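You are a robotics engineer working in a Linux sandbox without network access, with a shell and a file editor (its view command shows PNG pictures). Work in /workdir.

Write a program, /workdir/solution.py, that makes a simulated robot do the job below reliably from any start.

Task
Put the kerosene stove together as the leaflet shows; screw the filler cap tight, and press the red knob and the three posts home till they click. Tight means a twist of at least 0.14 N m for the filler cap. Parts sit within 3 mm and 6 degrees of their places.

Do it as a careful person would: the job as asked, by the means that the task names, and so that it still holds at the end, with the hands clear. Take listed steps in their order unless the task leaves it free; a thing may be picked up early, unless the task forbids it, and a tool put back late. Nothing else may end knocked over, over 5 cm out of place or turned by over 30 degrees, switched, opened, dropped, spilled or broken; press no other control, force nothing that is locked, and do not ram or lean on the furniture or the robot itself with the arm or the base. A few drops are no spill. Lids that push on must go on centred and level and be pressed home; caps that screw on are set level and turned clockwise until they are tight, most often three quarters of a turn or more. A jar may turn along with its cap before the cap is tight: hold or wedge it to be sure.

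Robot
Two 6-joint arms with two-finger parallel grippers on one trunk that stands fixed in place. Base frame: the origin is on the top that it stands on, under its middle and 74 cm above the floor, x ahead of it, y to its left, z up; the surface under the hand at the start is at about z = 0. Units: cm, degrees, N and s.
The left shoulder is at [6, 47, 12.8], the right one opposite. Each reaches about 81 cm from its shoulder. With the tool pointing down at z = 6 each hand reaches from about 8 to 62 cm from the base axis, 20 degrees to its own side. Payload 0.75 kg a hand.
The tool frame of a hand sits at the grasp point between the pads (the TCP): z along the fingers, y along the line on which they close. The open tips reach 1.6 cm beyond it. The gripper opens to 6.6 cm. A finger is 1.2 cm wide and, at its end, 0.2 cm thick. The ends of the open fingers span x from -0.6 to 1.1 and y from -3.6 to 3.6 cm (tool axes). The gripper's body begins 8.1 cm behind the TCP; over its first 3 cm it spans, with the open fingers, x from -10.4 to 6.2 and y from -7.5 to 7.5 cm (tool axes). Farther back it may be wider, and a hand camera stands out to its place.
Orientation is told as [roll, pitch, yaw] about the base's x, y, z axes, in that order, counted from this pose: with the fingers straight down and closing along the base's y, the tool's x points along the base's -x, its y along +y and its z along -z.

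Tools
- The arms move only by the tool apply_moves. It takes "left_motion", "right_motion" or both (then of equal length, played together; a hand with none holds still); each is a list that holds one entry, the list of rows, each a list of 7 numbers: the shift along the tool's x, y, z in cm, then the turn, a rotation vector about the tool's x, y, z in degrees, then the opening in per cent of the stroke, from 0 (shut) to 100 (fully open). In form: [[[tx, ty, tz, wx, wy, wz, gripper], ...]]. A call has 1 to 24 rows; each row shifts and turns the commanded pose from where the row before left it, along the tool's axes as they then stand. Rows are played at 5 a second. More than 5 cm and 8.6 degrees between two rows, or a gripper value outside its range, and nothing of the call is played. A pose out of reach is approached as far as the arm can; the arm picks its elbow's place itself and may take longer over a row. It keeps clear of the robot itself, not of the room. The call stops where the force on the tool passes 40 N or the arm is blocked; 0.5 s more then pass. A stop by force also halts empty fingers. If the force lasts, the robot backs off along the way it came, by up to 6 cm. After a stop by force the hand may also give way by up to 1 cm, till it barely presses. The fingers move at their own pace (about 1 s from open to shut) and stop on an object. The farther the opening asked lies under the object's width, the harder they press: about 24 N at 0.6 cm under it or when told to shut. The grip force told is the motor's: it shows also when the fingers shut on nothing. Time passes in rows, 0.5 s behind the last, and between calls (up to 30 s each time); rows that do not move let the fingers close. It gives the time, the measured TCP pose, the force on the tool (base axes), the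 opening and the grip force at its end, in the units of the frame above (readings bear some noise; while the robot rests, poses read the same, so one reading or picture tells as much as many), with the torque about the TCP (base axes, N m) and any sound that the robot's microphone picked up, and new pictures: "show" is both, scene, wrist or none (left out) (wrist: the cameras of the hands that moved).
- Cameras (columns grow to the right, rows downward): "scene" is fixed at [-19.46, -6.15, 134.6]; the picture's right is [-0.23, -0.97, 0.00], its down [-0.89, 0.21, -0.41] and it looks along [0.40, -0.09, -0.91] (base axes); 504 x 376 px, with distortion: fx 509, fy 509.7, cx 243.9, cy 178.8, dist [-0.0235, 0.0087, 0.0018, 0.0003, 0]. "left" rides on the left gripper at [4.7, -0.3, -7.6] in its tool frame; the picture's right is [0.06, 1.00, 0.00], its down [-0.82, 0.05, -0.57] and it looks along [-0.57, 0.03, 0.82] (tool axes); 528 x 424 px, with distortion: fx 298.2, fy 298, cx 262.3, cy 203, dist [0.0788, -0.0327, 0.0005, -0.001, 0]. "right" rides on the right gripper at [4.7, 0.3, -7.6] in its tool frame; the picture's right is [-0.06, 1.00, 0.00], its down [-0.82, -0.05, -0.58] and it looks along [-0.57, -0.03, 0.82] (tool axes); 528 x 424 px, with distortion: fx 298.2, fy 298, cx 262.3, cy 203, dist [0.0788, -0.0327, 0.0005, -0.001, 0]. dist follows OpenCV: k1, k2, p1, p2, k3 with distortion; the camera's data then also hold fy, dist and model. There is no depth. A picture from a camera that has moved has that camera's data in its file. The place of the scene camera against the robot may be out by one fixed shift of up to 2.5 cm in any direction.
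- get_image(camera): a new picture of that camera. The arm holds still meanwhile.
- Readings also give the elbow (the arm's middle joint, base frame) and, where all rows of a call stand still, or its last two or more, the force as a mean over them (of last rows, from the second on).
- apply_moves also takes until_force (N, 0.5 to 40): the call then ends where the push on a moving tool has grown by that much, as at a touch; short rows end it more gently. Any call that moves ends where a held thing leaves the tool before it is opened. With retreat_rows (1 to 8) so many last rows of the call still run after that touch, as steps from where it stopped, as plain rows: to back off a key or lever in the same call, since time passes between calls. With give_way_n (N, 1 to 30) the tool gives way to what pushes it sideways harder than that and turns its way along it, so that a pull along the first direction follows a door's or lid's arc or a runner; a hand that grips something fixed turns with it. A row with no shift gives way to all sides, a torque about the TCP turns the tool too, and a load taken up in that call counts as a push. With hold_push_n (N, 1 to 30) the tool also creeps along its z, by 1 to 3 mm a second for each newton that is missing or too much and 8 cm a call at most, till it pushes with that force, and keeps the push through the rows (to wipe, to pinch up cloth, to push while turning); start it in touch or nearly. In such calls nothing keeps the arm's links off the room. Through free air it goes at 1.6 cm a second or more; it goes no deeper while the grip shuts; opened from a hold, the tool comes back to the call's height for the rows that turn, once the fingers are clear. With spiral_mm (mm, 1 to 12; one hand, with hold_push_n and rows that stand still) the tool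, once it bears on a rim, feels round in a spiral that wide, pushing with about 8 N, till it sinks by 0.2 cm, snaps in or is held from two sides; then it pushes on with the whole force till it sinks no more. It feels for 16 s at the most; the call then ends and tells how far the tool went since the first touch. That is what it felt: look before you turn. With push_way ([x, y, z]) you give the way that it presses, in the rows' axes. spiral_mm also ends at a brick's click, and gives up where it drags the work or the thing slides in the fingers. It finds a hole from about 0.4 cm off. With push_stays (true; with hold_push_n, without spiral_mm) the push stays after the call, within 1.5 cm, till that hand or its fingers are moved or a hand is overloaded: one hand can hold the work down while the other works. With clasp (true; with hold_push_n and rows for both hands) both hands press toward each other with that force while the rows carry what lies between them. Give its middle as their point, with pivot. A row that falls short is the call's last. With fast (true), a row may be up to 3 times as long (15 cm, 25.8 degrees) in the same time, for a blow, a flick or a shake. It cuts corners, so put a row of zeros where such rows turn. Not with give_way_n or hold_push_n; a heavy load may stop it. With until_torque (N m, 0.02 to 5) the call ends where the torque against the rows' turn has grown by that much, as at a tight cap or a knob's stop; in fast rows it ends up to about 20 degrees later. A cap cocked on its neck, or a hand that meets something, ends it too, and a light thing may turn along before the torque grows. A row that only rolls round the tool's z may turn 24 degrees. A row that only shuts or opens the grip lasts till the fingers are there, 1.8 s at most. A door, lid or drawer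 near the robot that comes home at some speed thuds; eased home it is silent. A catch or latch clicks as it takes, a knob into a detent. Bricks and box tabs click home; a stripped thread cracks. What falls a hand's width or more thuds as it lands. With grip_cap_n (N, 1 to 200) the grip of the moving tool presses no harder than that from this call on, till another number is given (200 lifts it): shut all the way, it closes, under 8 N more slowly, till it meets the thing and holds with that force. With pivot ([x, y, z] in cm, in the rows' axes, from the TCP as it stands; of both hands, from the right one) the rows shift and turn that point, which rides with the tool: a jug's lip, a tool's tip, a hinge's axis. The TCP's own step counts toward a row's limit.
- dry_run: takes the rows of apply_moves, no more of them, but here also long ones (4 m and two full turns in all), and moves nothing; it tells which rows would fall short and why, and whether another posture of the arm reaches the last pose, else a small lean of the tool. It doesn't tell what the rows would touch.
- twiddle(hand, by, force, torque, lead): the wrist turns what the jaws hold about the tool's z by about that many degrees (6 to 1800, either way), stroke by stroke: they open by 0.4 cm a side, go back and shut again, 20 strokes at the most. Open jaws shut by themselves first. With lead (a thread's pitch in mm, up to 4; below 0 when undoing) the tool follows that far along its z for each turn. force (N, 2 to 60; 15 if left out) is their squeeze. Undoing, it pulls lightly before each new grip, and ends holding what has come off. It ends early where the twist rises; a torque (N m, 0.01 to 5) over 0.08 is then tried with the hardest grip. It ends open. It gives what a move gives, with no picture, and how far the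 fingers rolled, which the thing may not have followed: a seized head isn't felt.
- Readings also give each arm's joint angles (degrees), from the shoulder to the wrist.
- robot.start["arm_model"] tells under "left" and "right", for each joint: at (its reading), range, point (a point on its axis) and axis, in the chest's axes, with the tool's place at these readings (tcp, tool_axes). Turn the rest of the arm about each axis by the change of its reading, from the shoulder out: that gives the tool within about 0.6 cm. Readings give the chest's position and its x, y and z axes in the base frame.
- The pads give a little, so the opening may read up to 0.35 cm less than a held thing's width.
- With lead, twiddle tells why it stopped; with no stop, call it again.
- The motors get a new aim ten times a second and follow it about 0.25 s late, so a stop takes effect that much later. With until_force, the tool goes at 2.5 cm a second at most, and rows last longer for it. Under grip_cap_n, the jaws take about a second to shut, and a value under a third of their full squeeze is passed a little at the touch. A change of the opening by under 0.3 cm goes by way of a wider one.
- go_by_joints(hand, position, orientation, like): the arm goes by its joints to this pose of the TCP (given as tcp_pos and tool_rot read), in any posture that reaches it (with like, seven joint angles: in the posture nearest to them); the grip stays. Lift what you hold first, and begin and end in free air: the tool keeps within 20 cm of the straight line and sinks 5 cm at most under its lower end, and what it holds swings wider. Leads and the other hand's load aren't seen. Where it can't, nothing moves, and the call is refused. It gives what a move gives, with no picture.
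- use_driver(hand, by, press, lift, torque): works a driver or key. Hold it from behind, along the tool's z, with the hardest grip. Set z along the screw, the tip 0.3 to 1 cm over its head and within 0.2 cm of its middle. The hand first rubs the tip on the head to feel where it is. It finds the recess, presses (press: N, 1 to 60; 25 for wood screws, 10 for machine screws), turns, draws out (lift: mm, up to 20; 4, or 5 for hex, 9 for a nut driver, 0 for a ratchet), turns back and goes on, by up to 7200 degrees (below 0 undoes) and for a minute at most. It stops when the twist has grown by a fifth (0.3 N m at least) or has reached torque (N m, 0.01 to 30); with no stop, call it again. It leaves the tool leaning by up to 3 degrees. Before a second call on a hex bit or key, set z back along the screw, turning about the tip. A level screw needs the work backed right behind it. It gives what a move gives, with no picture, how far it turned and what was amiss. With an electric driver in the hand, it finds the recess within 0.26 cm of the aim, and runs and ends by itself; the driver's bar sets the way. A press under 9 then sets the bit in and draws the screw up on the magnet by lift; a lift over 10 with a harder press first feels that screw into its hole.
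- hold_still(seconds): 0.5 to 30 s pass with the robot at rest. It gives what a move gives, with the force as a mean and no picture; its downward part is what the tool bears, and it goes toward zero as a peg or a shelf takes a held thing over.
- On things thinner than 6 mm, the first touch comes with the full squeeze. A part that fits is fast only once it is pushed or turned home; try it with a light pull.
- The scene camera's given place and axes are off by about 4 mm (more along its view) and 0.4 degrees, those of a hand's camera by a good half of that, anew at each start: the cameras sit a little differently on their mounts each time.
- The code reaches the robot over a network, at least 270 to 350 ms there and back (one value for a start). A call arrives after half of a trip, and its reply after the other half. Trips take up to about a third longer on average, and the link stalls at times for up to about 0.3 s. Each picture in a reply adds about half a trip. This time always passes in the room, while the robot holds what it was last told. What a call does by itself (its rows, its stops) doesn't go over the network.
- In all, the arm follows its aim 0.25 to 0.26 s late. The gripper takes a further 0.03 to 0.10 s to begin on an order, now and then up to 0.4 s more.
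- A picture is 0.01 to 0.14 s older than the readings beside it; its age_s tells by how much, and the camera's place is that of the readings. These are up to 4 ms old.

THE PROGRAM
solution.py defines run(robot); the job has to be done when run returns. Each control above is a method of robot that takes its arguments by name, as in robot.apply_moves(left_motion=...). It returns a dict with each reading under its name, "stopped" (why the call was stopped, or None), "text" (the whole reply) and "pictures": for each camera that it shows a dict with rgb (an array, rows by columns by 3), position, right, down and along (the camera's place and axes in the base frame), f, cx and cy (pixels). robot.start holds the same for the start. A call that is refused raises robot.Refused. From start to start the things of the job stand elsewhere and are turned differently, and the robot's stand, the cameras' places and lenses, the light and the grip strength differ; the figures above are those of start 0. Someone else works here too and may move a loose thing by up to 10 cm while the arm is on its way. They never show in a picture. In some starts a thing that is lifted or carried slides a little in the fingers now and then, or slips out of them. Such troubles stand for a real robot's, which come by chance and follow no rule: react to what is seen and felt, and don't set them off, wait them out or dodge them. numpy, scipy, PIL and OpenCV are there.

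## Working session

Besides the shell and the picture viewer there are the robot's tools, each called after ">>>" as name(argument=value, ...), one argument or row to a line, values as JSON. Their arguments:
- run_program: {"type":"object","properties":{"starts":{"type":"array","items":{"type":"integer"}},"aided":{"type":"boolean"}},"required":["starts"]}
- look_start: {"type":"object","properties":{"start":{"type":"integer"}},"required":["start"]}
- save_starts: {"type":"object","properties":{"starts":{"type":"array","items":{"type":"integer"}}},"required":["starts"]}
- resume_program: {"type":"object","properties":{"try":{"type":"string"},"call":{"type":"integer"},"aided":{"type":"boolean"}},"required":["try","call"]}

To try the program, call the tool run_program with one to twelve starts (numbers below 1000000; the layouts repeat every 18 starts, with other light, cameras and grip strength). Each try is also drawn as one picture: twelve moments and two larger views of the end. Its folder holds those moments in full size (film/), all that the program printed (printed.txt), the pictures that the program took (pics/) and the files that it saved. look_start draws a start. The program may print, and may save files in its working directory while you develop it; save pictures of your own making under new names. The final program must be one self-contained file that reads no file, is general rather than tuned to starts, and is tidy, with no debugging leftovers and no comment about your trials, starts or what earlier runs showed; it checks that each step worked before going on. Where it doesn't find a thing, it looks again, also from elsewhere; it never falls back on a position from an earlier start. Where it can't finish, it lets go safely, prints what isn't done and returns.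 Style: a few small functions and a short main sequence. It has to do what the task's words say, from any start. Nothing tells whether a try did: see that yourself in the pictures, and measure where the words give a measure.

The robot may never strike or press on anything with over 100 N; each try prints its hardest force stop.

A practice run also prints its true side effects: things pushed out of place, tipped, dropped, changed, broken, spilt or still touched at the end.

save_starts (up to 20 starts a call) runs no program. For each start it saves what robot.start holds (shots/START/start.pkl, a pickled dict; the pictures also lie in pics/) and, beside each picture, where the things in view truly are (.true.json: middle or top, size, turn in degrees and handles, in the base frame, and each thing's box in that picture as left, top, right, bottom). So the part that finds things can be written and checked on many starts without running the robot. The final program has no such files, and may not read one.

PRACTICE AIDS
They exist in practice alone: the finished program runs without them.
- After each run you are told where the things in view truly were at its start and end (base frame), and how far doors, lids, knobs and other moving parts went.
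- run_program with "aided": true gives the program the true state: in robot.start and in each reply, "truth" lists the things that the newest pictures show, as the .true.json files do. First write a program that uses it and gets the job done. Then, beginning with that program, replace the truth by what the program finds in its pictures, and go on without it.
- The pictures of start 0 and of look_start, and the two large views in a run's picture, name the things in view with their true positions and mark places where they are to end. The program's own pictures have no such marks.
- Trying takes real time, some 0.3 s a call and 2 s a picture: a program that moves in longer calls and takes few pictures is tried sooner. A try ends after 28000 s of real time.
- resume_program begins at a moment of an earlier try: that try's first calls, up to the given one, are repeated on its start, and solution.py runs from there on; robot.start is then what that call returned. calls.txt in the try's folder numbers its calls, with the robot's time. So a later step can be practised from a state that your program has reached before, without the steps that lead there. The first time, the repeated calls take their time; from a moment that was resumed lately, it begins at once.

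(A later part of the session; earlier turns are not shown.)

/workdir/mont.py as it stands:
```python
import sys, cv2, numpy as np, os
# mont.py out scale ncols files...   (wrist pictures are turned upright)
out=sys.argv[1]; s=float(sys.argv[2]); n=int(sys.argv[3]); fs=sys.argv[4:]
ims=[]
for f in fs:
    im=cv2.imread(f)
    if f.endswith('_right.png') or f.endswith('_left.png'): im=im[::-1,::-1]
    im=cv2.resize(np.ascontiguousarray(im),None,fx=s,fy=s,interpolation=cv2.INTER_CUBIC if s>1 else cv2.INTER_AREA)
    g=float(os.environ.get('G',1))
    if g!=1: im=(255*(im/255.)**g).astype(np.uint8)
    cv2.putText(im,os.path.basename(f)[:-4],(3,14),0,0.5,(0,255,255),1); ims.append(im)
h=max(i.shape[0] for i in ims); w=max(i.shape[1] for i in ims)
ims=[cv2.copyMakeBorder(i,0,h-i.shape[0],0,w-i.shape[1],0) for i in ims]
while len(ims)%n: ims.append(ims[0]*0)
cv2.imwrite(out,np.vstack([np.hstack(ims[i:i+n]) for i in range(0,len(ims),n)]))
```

View /workdir/v/a.png

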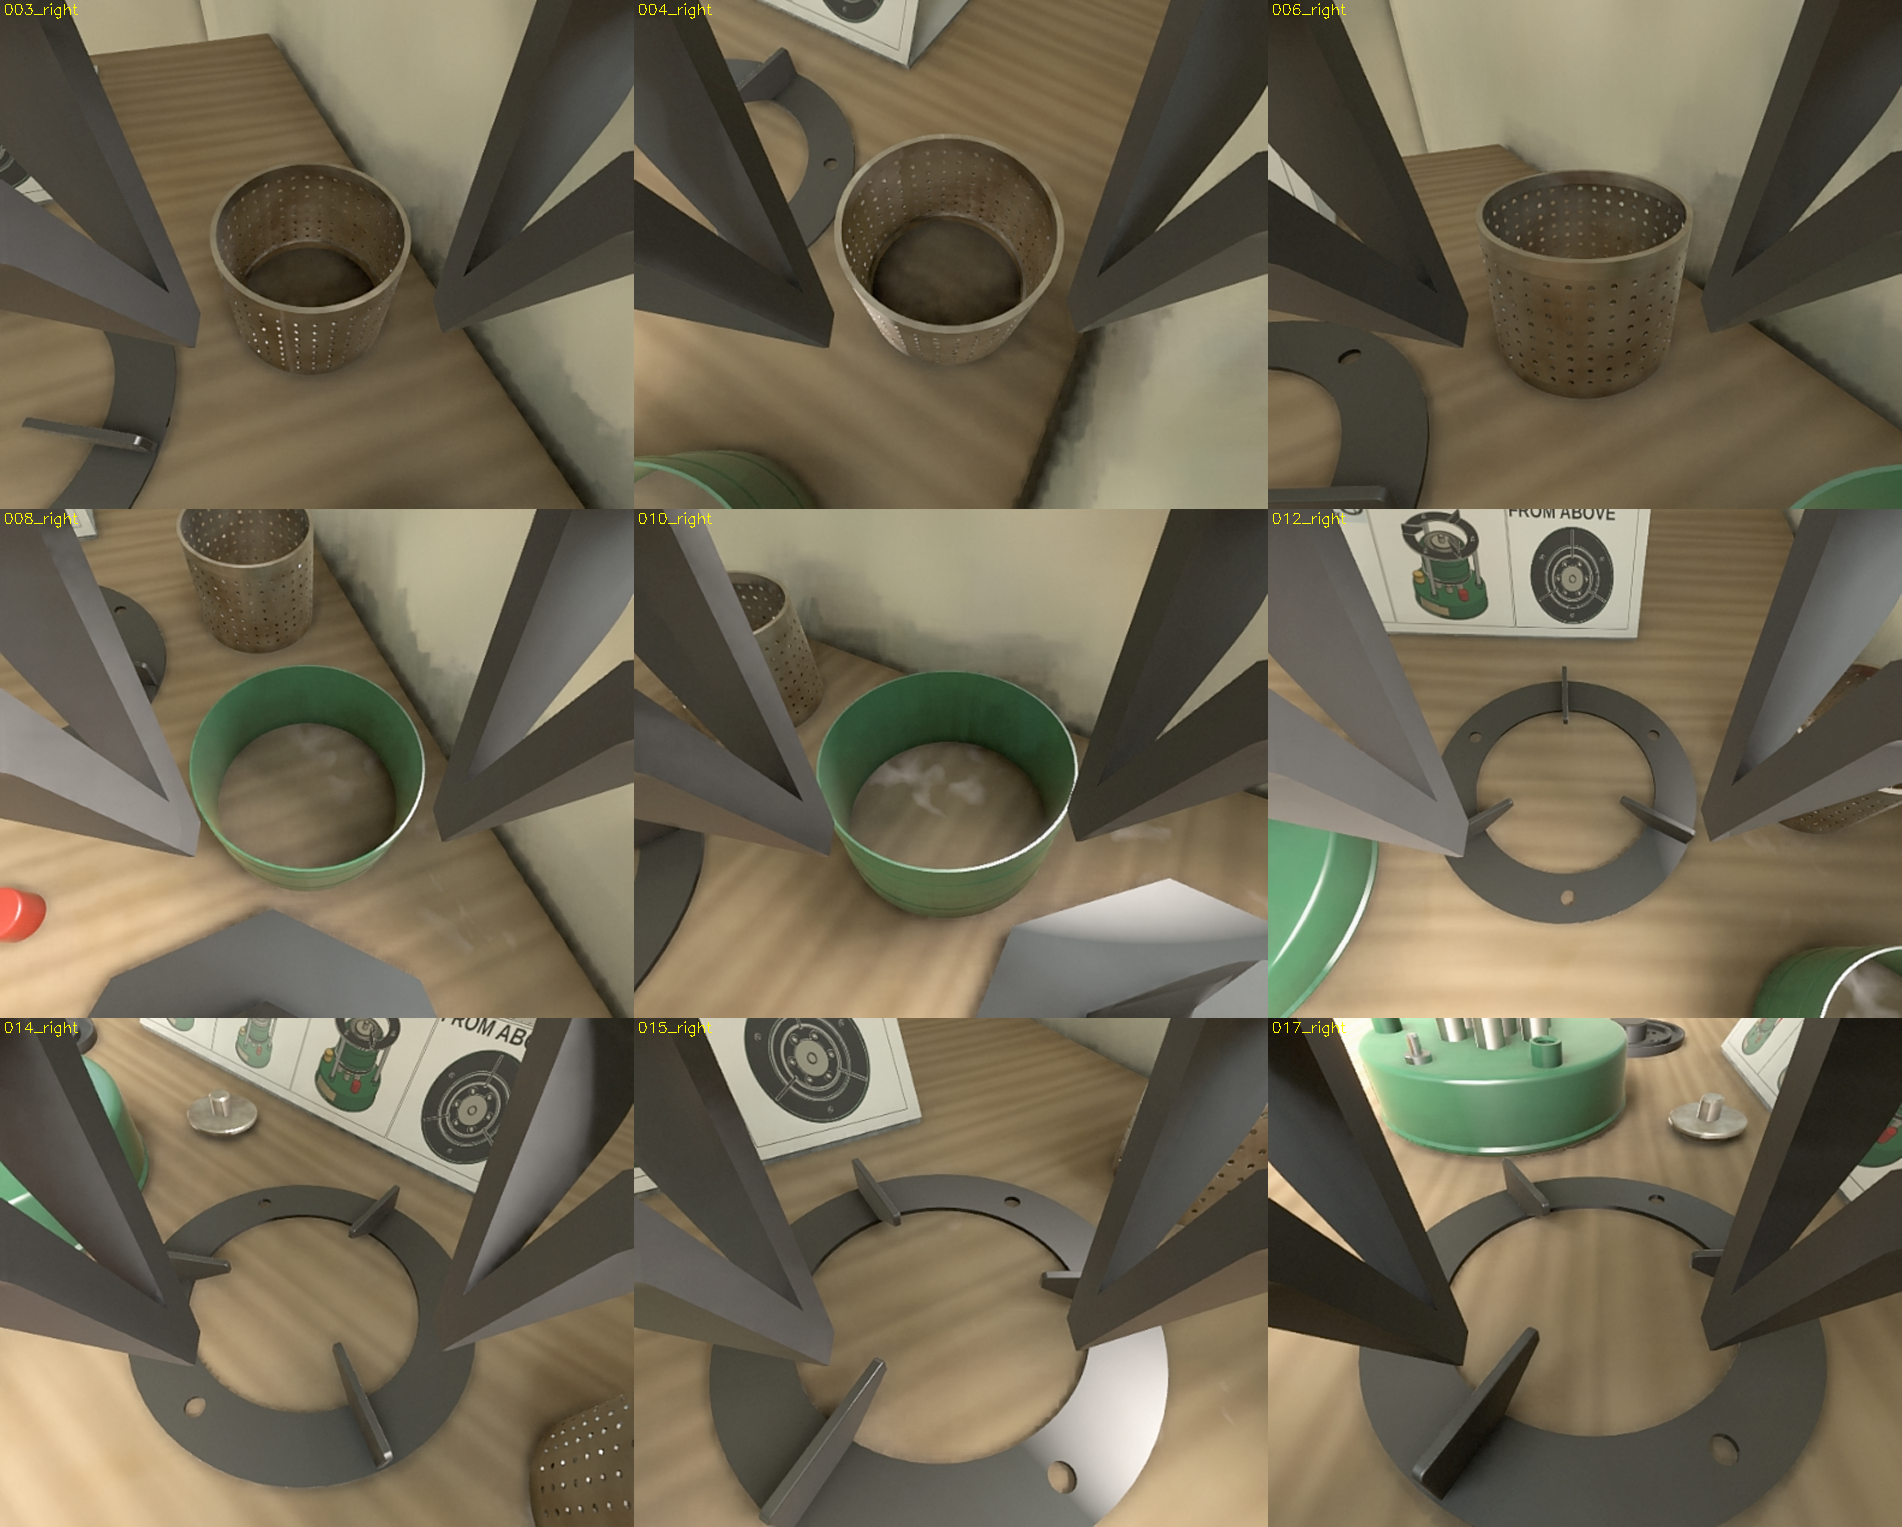

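View /workdir/v/b.png

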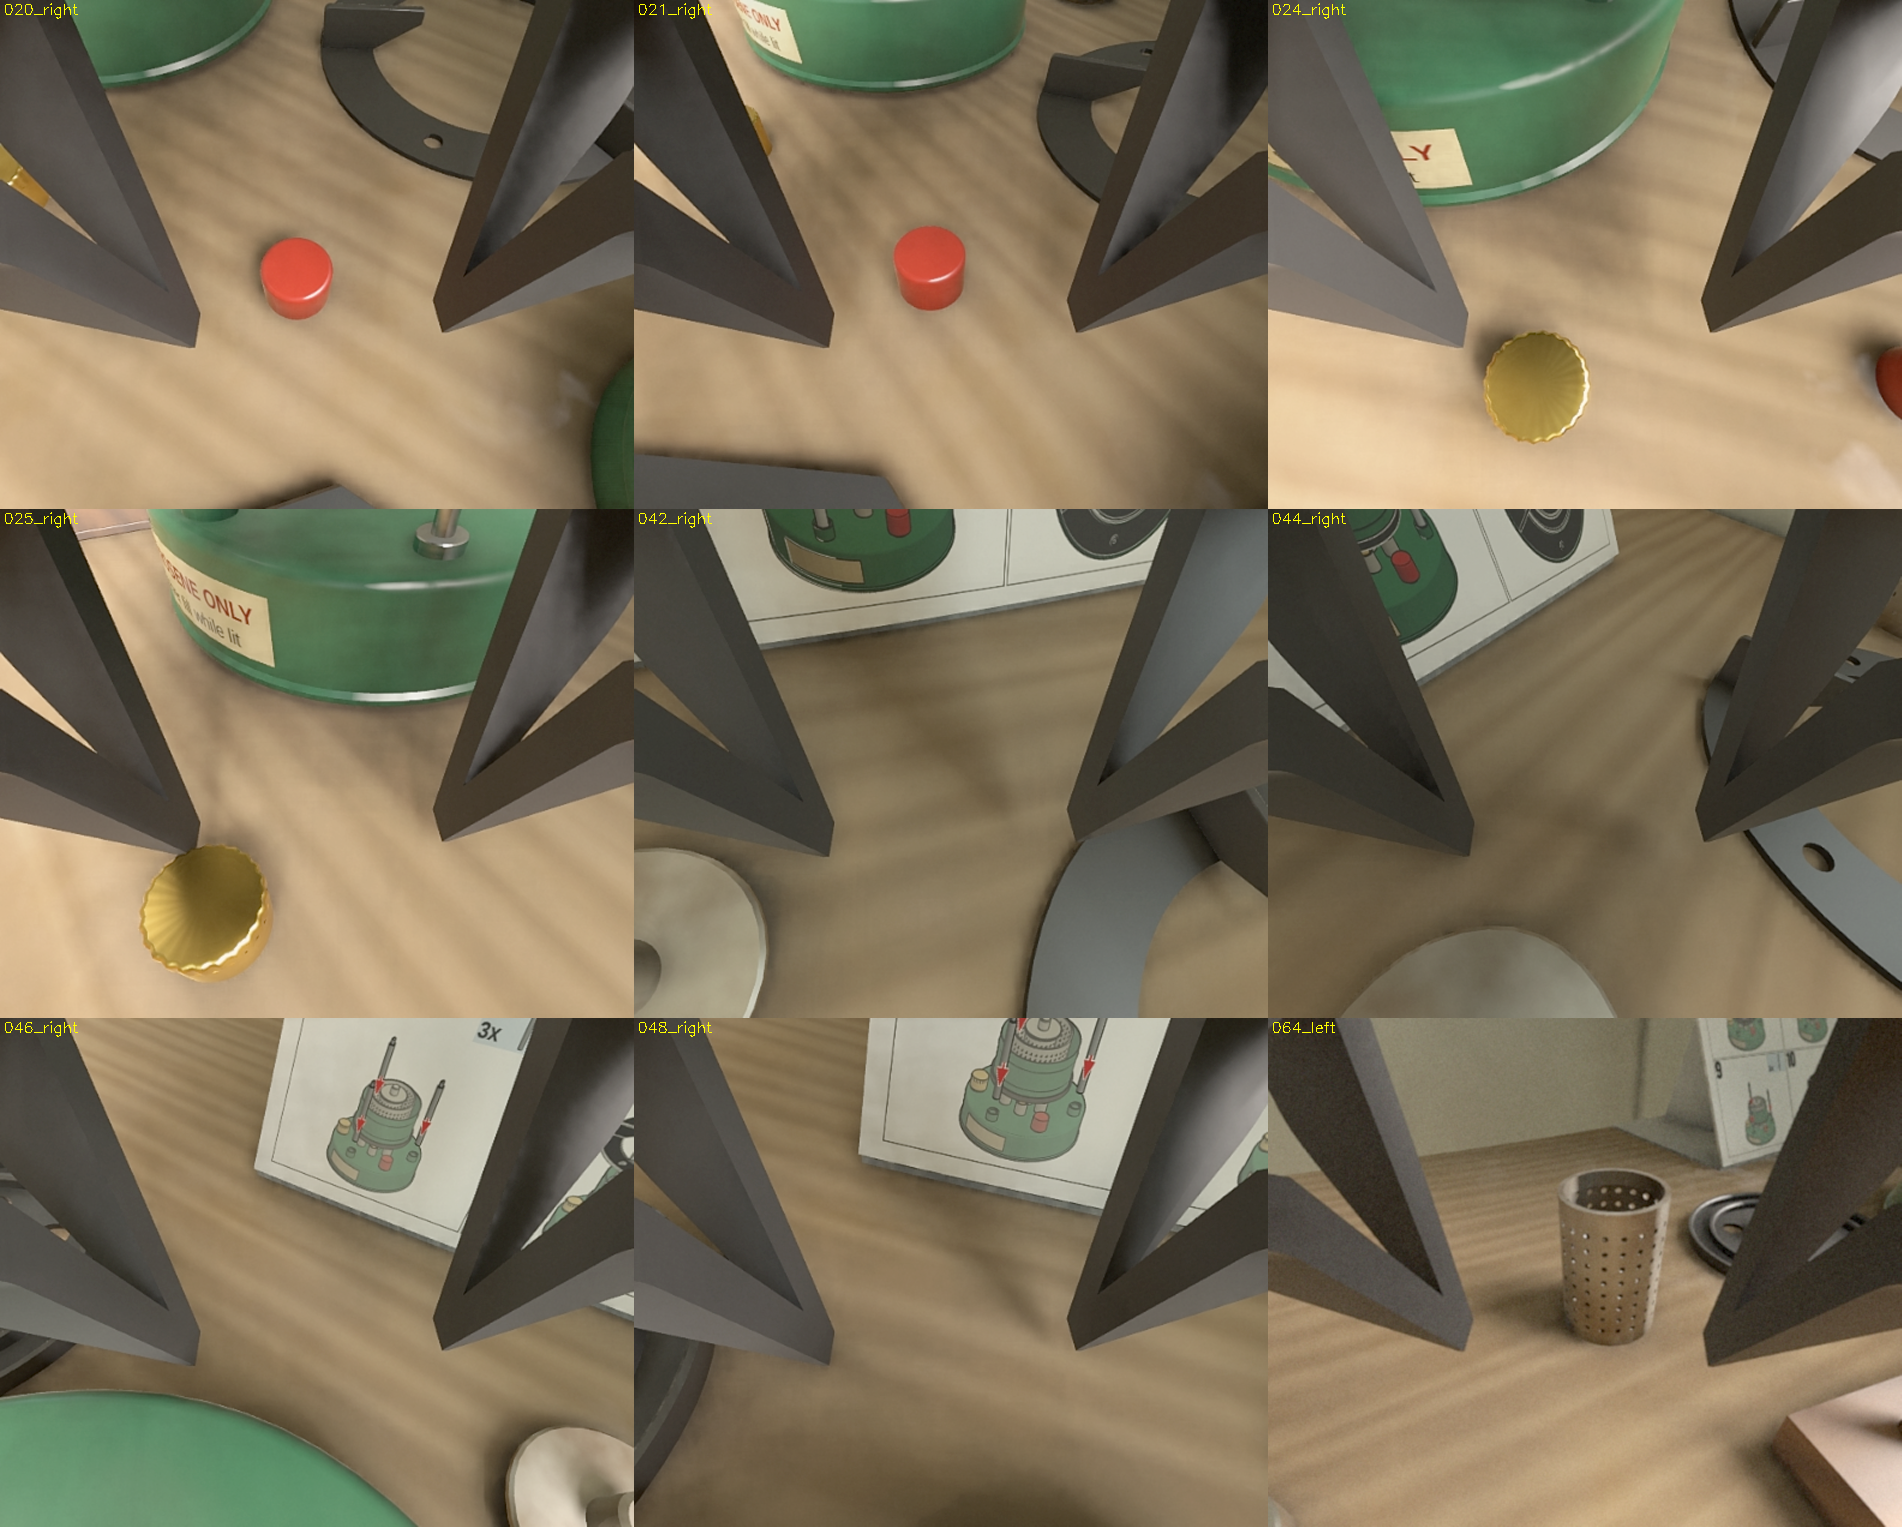

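```bash
cd /workdir; python3 - <<'E'
import pickle,numpy as np
for run in ['004_start9','004_start4']:
    L=pickle.load(open(f'runs/{run}/log.pkl','rb'))
    for i,l in enumerate(L):
        r=l['r']; s=l['side']
        e=np.array(r[s+'_tcp_pos'])-l['cmd'][0]
        extra=[x for x in r['text'].split('\n') if not x.startswith(('left_','right_','chest','clock','right joints','left joints','truth'))]
        if 12<=i<=19 or extra: print(run,i,l['cmd'][0].round(1),e.round(2),r[s+'_force'],r[s+'_joint angles'],[x[:300] for x in extra])
E
P=runs/004_start4/pics; ls $P/*.png | xargs -n1 basename | tr '\n' ' '
```

```text
004_start9 12 [ 39.5 -45.3   5.9] [-0.22  0.08  0.  ] [-3.8, 1.7, 0.2] [-2.9, 4.6, 0.0, 119.2, 11.8, 57.1, -99.4] []
004_start9 13 [ 39.5 -45.3  20. ] [-0.15  0.07 -0.55] [-0.1, -0.2, -2.5] [-3.0, -3.9, 0.0, 101.6, 10.1, 83.6, -94.3] []
004_start9 14 [ 19.  -39.5   5.4] [ 0.56 -0.04  0.05] [0.5, 0.4, 0.9] [29.9, -21.9, 0.0, 148.0, -0.9, 62.9, 0.1] []
004_start9 15 [ 19.9 -41.9   4.3] [-0.08  1.09  0.48] [2.2, 0.7, 0.3] [22.3, -29.7, 0.0, 154.5, 1.8, 54.7, -30.0] ["right hand out of reach, approached as far as the arm can: row 5 (row 5: the arm would meet the robot's body; short by 0.4 cm and 6.0 degrees)"]
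004_start9 16 [ 19.9 -41.9  20. ] [ 1.41  2.43 -0.27] [-1.4, -2.4, -1.5] [24.6, -36.5, 0.0, 128.0, 1.5, 88.3, -27.1] []
004_start9 17 [ 16.5 -27.1   5.3] [ 4.49  0.86 -1.58] [-1.5, -2.2, -0.3] [49.1, 5.2, 0.0, 125.3, 7.1, 67.1, 34.1] []
004_start9 18 [ 17.4 -29.5   4.2] [ 3.83  1.11 -1.24] [2.0, 2.7, -1.5] [50.1, -7.7, 0.0, 140.6, 1.3, 46.6, -2.2] []
004_start9 19 [ 17.4 -29.5  20. ] [ 5.28  2.83 -2.05] [0.2, 0.4, -1.4] [49.9, -17.1, 0.0, 117.3, 1.0, 80.1, -2.0] []
004_start9 34 [39.2 -3.1  7.1] [10.68 -8.16 -4.94] [6.6, 5.4, 2.3] [40.9, 52.1, 0.0, 46.5, -5.0, 82.7, 25.9] ['stops so far: 1, the hardest at 40 N', 'stopped in row 4 (right hand): the force on the tool passed its limit at 40 N (the readings are from after the stop); the commanded pose is now the measured one']
004_start9 35 [39.2 -3.1 22. ] [ 11.51  -7.55 -12.32] [-2.3, -1.8, 0.7] [40.9, 60.0, 0.0, 16.7, -5.1, 104.8, 24.1] ['right hand out of reach, approached as far as the arm can: row 3 (row 3: the arm is stretched; short by 1.4 cm and 0.0 degrees)', 'stops so far: 1, the hardest at 40 N']
004_start9 36 [22.8 -7.8 19. ] [ 10.62  -3.68 -10.4 ] [3.4, 4.2, -0.4] [51.7, 22.3, 0.0, 86.8, 1.6, 72.0, -3.9] ['stops so far: 1, the hardest at 40 N']
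004_start9 37 [23.1 -7.  13.3] [10.8  -3.36 -4.93] [1.1, 1.9, -1.9] [51.5, 14.5, 0.0, 100.7, 3.6, 48.7, -6.0] ['stops so far: 2, the hardest at 52 N', 'stopped in row 4 (right hand): the force on the tool passed its limit at 52 N (the readings are from after the stop); the commanded pose is now the measured one']
004_start9 38 [23.1 -7.  22. ] [11.51 -2.54 -6.36] [1.2, 0.3, -1.8] [51.5, 13.5, 0.0, 87.2, 3.0, 65.4, -4.9] ['stops so far: 2, the hardest at 52 N']
004_start9 39 [ 39. -47.  24.] [ 1.56 -4.35 -1.26] [-3.1, 0.0, -2.3] [-3.6, 2.2, 0.0, 88.0, -6.4, 96.6, 9.8] ['stops so far: 2, the hardest at 52 N']
004_start9 40 [ 39. -47.  24.] [ 1.66 -4.38 -1.24] [-2.5, 0.4, -1.1] [-3.7, 2.3, 0.0, 87.8, -6.2, 96.5, 9.9] ['stops so far: 2, the hardest at 52 N']
004_start9 41 [ 39. -47.  24.] [ 1.64 -4.39 -1.22] [-1.8, -0.9, -1.2] [-3.7, 2.3, 0.0, 87.8, -6.2, 96.6, 10.0] ['stops so far: 2, the hardest at 52 N']
004_start9 42 [ 39. -47.  24.] [ 1.65 -4.42 -1.27] [-3.9, 0.6, -1.9] [-3.7, 2.4, 0.0, 87.7, -6.3, 96.7, 10.0] ['stops so far: 2, the hardest at 52 N']
004_start9 43 [ 39. -47.  24.] [ 1.7  -4.5  -1.23] [-0.6, 0.4, -0.3] [-3.7, 2.4, 0.0, 87.7, -6.5, 96.5, 10.0] ['stops so far: 2, the hardest at 52 N']
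004_start9 44 [36. 25. 24.] [-0.15  0.09 -0.24] [-3.0, 2.3, -1.7] [36.4, 3.0, 0.0, 84.5, -0.2, 93.8, 36.2] ['stops so far: 2, the hardest at 52 N']
004_start9 45 [39.6 19.  12.4] [ 0.07  0.46 -0.31] [-2.5, 2.4, 0.4] [39.7, 17.4, 0.0, 87.2, -0.8, 76.0, 0.5] ['stops so far: 2, the hardest at 52 N']
004_start9 46 [38.1 18.5  8.4] [ 0.27  0.26 -0.7 ] [3.2, -2.6, -1.5] [43.6, 8.9, 0.0, 110.8, -8.1, 42.2, 18.4] ['stops so far: 2, the hardest at 52 N']
004_start9 47 [38.1 18.5 22. ] [ 0.13  0.14 -1.29] [0.7, -0.2, -0.5] [44.0, 1.8, 0.0, 93.8, -6.2, 66.8, 16.0] ['stops so far: 2, the hardest at 52 N']
004_start9 48 [18.4 11.  22.6] [ 0.15  0.25 -0.62] [-0.5, 4.1, -2.3] [71.3, 4.2, 0.0, 86.5, -1.3, 90.1, 31.2] ['stops so far: 2, the hardest at 52 N']
004_start9 49 [18.   3.8 19.3] [ 0.28  0.24 -0.81] [-0.2, 4.5, -1.8] [74.5, 18.6, 0.0, 73.2, -1.1, 89.7, 74.3] ['stops so far: 2, the hardest at 52 N']
004_start9 50 [25.5 12.4 14. ] [ 0.06  0.12 -0.9 ] [1.5, -4.0, 0.3] [58.3, 2.0, 0.0, 107.6, 5.0, 57.9, -24.0] ['stops so far: 2, the hardest at 52 N']
004_start9 51 [25.5 12.4 24. ] [ 0.02  0.09 -1.48] [0.3, -0.4, -2.0] [58.4, -1.0, 0.0, 92.7, 4.4, 76.3, -22.8] ['stops so far: 2, the hardest at 52 N']
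004_start4 12 [ 38.7 -44.7   5.9] [-0.3   0.24 -0.11] [-3.7, 0.2, -0.4] [-1.8, 3.4, 0.0, 121.0, 12.1, 56.6, -98.7] []
004_start4 13 [ 38.7 -44.7  20. ] [-0.13  0.11 -0.74] [0.1, 0.2, -2.5] [-2.0, -5.1, 0.0, 103.3, 10.2, 83.4, -93.8] []
004_start4 14 [ 21.8 -32.7   5.4] [0.53 0.23 0.25] [0.9, 0.2, 1.0] [40.5, -9.4, 0.0, 136.3, 1.5, 62.2, 9.4] []
004_start4 15 [ 22.7 -35.1   4.3] [ 0.29  0.05 -0.09] [1.9, 1.3, -0.2] [29.6, -21.1, 0.0, 150.7, 8.6, 42.7, -46.6] []
004_start4 16 [ 22.7 -35.1  20. ] [-0.17 -0.07 -0.74] [0.1, -0.6, -3.0] [29.9, -35.0, 0.0, 128.4, 6.0, 79.1, -41.0] []
004_start4 17 [ 16.4 -25.3   5.3] [ 0.07 -0.47 -0.24] [-1.8, -3.6, 0.5] [60.4, -5.2, 0.0, 133.3, 4.6, 61.2, 27.9] []
004_start4 18 [ 17.3 -27.7   4.2] [ 0.23 -0.04 -0.13] [1.3, 2.3, 0.1] [58.1, -18.3, 0.0, 148.6, 1.9, 40.1, -13.6] []
004_start4 19 [ 17.3 -27.7  20. ] [ 0.18 -0.22 -0.86] [0.2, 0.7, -2.0] [58.0, -31.7, 0.0, 126.6, 1.3, 76.2, -12.5] []
000_left.png 000_right.png 000_scene.png 003_right.png 004_right.png 006_right.png 009_right.png 010_right.png 013_right.png 014_right.png 016_right.png 017_right.png 020_right.png 021_right.png 024_right.png 025_right.png 028_right.png 029_right.png 031_right.png 032_right.png 034_right.png 035_right.png 037_right.png 038_right.png 043_right.png 044_right.png 047_right.png 048_right.png 051_right.png 052_right.png 055_right.png 057_right.png 058_right.png 059_right.png 061_right.png 063_left.png 065_left.png 067_left.png 069_left.png 070_left.png 
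```

```bash
cd /workdir; P=runs/004_start4/pics; G=0.7 python3 mont.py v/a.png 1.2 3 $P/0{28,31,43,44,47,48,51,52}_right.png $P/070_left.png;  G=0.7 python3 mont.py v/b.png 0.9 4 $P/0{57,58,59,61}_right.png $P/06{3,5,7,9}_left.png
```

```text
(no output)
```

View /workdir/v/a.png

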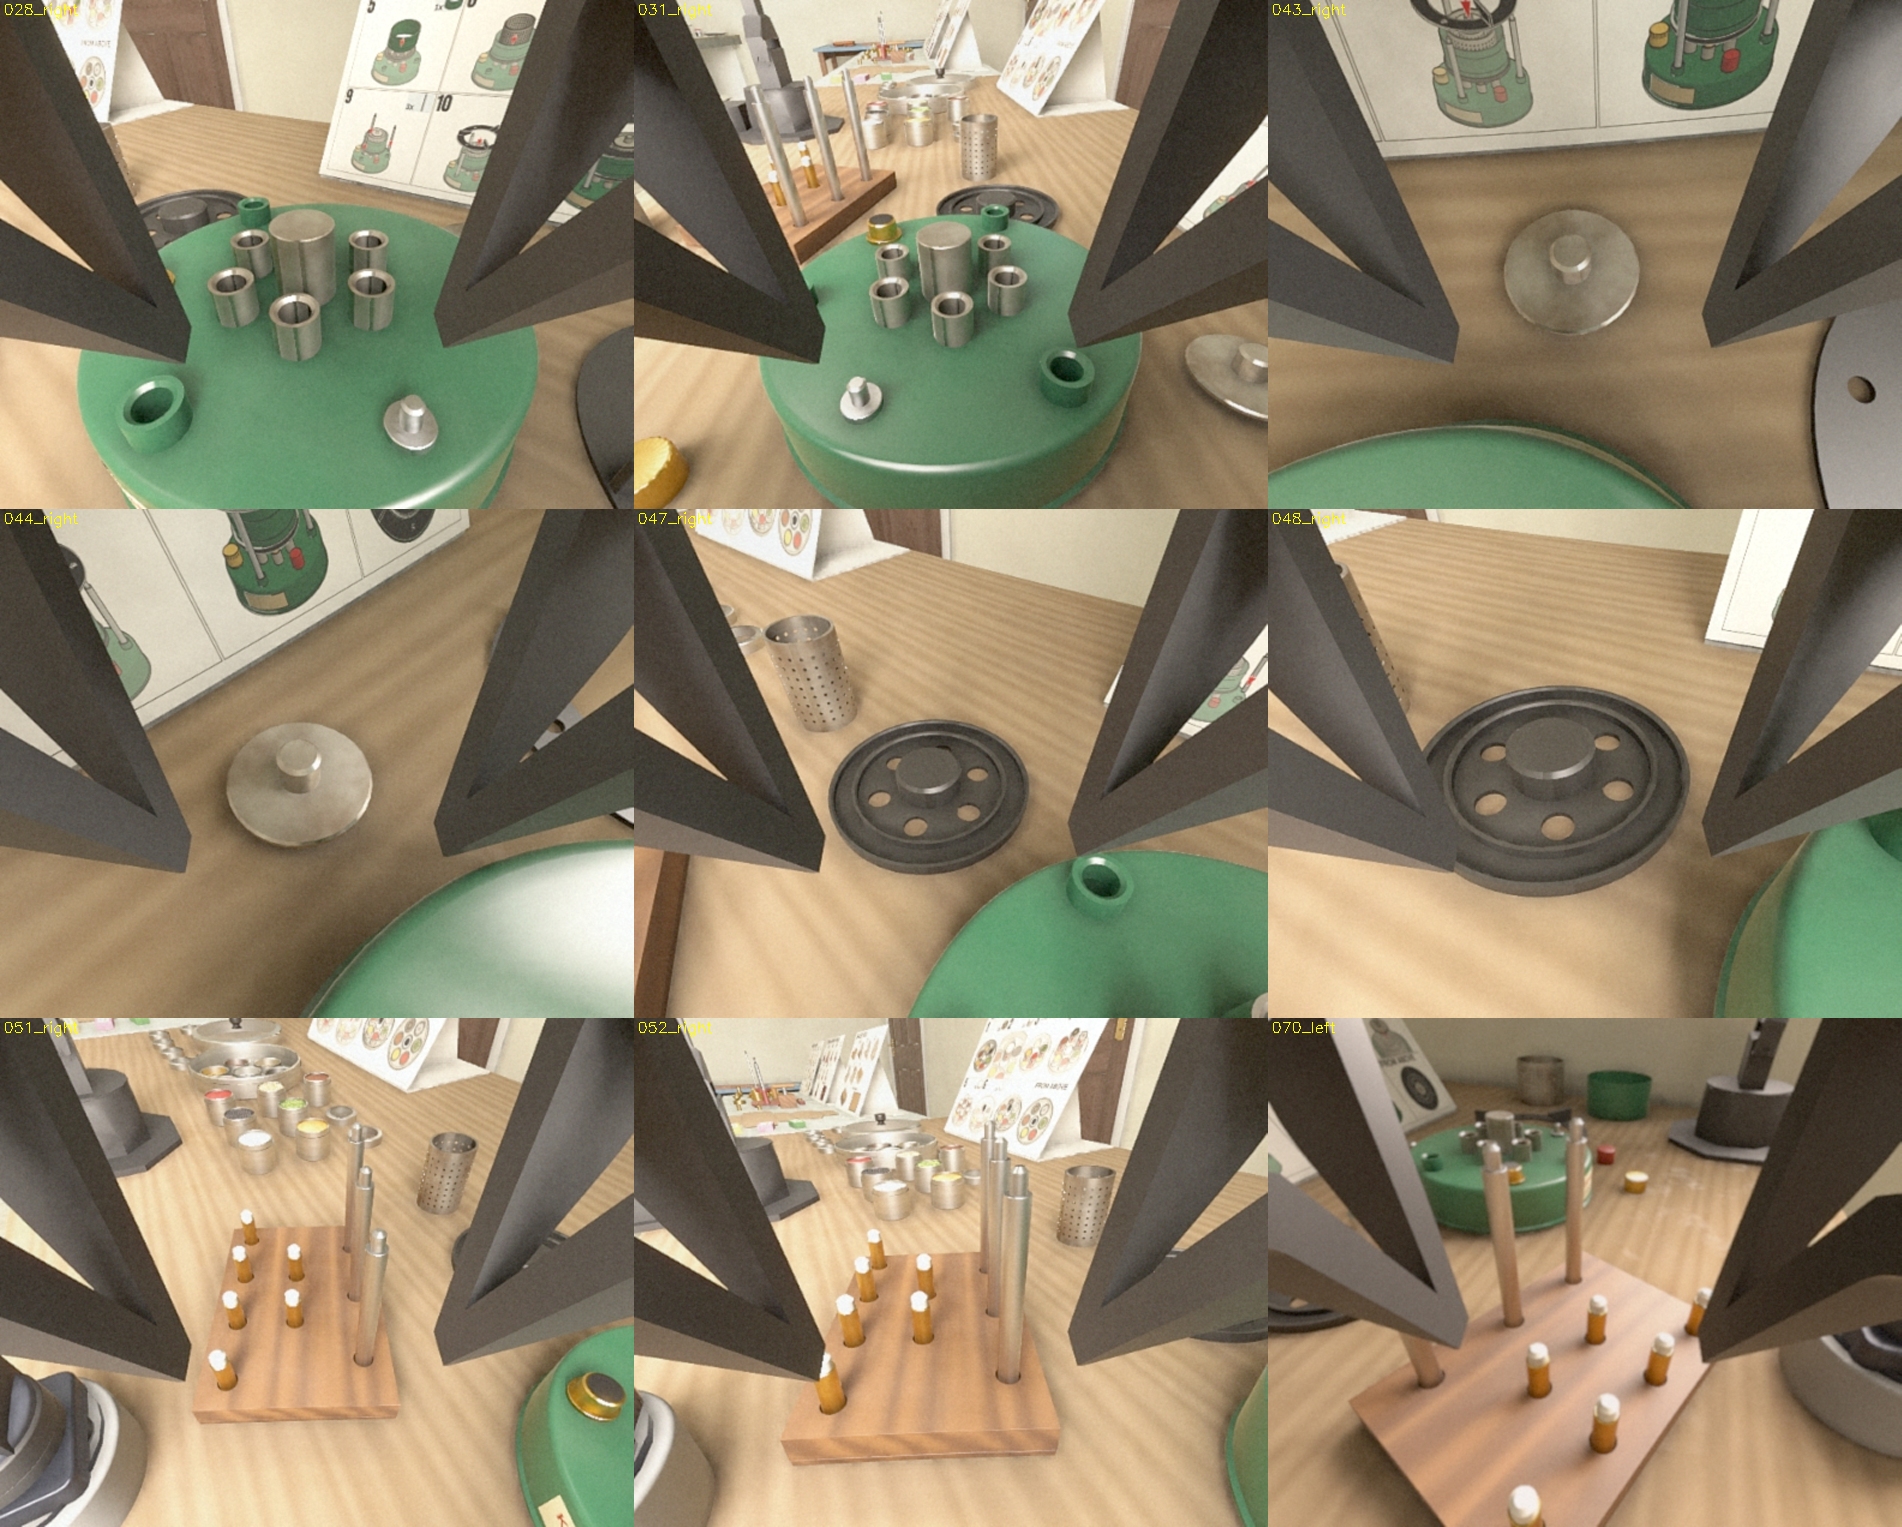

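View /workdir/v/b.png

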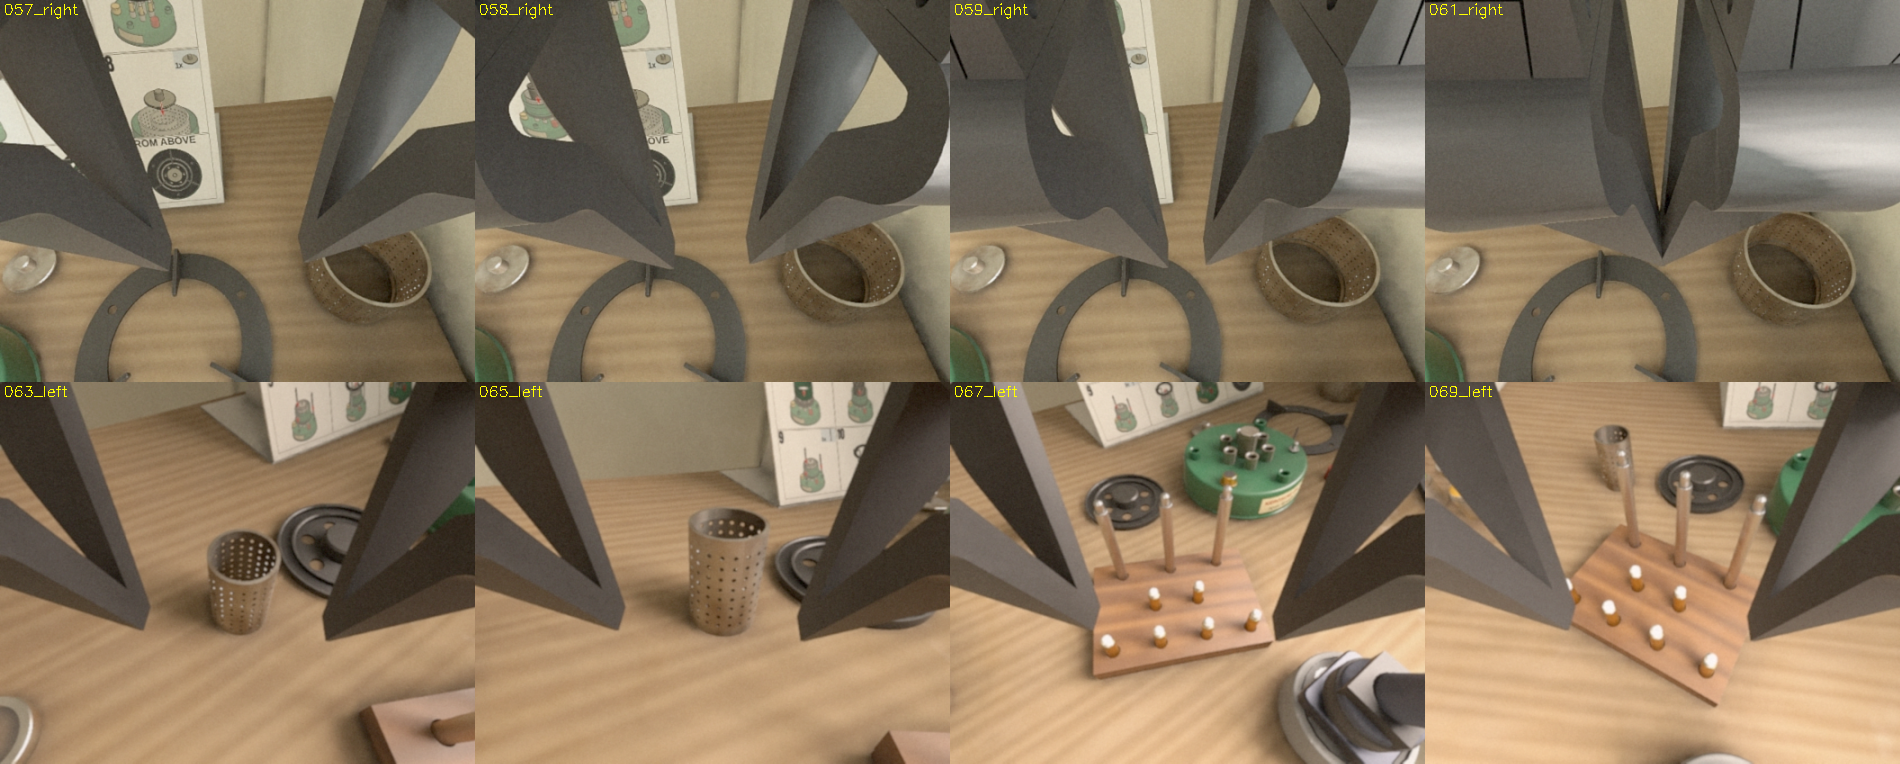

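```bash
cd /workdir; cat > dev/ba0.py <<'E'
import numpy as np, json, cv2
from scipy.optimize import least_squares
from scipy.spatial.transform import Rotation as Rot
def load(run,n):
    c=json.load(open(f'runs/{run}/pics/{n}.json')); c['R']=np.array([c['right'],c['down'],c['along']]).T; return c
def proj(c,R,p,P):
    K=np.array([[c['f'],0,c['cx']],[0,c['fy'],c['cy']],[0,0,1]])
    return cv2.projectPoints(((P-p)@R).reshape(-1,3),np.zeros(3),np.zeros(3),K,np.array(c['dist'],float))[0].reshape(-1,2)
clk={'013_right':((898,0),{'s150':(1285,450),'s-150':(1394,450),'s90':(1240,376),'s-90':(1436,377),'s30':(1292,315),'s-30':(1383,315),'b':(1340,344),'p60':(1159,305),'p-60':(1510,306),'p180':(1341,643),'n':(1108,492),'k':(1560,489)}),
'010_right':((0,0),{'s30':(404,531),'s-30':(486,530),'s90':(357,607),'s-90':(538,604),'s150':(401,701),'s-150':(501,697),'b':(449,595),'p60':(279,514),'p-60':(603,507)}),
'015_right':((0,721),{'s90':(461,1069),'s150':(445,1151),'s-150':(536,1213),'s30':(541,1044),'b':(551,1089),'p60':(447,978),'p-60':(783,1167),'p180':(374,1329),'n':(310,1096),'k':(680,1372)}),
'017_right':((898,721),{'s-30':(1302,1169),'s-90':(1411,1168),'s30':(1238,1267),'s-150':(1482,1263),'s90':(1290,1390),'s150':(1434,1388),'b':(1358,1241),'p-60':(1354,1060)})}
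def pt(k,g):
    if k[0]=='s': a=np.radians(int(k[1:])); return [g[0]*np.cos(a),g[0]*np.sin(a),g[1]]
    if k[0]=='p': a=np.radians(int(k[1:])); return [g[2]*np.cos(a),g[2]*np.sin(a),g[3]]
    if k=='b': return [0,0,8.6]
    if k=='n': return g[4:7]
    return g[7:10]
cams={n:load('003_start9',n) for n in clk}
def res(x):
    r=[]
    for i,(n,(o,d)) in enumerate(clk.items()):
        c=cams[n]; e=x[10+6*i:16+6*i]
        P=np.array([pt(k,x) for k in d])+[33,-18,0]
        uv=np.array([[527-((u-o[0]+.5)/1.7-.5),423-((v-o[1]+.5)/1.7-.5)] for u,v in d.values()])
        r+=list((proj(c,Rot.from_rotvec(e[3:],degrees=True).as_matrix()@c['R'],c['position']+e[:3],P)-uv).ravel())+list(e[:3]/1.5)+list(e[3:]/10)
    return np.array(r)
s=least_squares(res,np.r_[3.3,6.8,8,6.1,-4,6,6,-4,-6,6,np.zeros(24)])
print(s.x[:10].round(2)); print(s.x[10:].reshape(-1,6).round(2)); print(np.sqrt(np.mean(s.fun**2)))
E
python3 dev/ba0.py
```

```text
[ 3.4   6.94  8.16  6.33 -4.    6.89  6.38 -4.02 -6.76  6.48]
[[-0.42 -0.03 -0.36 -0.77 -2.7   2.19]
 [-0.27  0.42  0.03 -2.04 -1.94  1.55]
 [-0.25 -0.08 -0.23 -0.92 -2.31  2.19]
 [-0.3   0.   -0.24 -0.63 -1.97  2.37]]
0.4476816301817711
```

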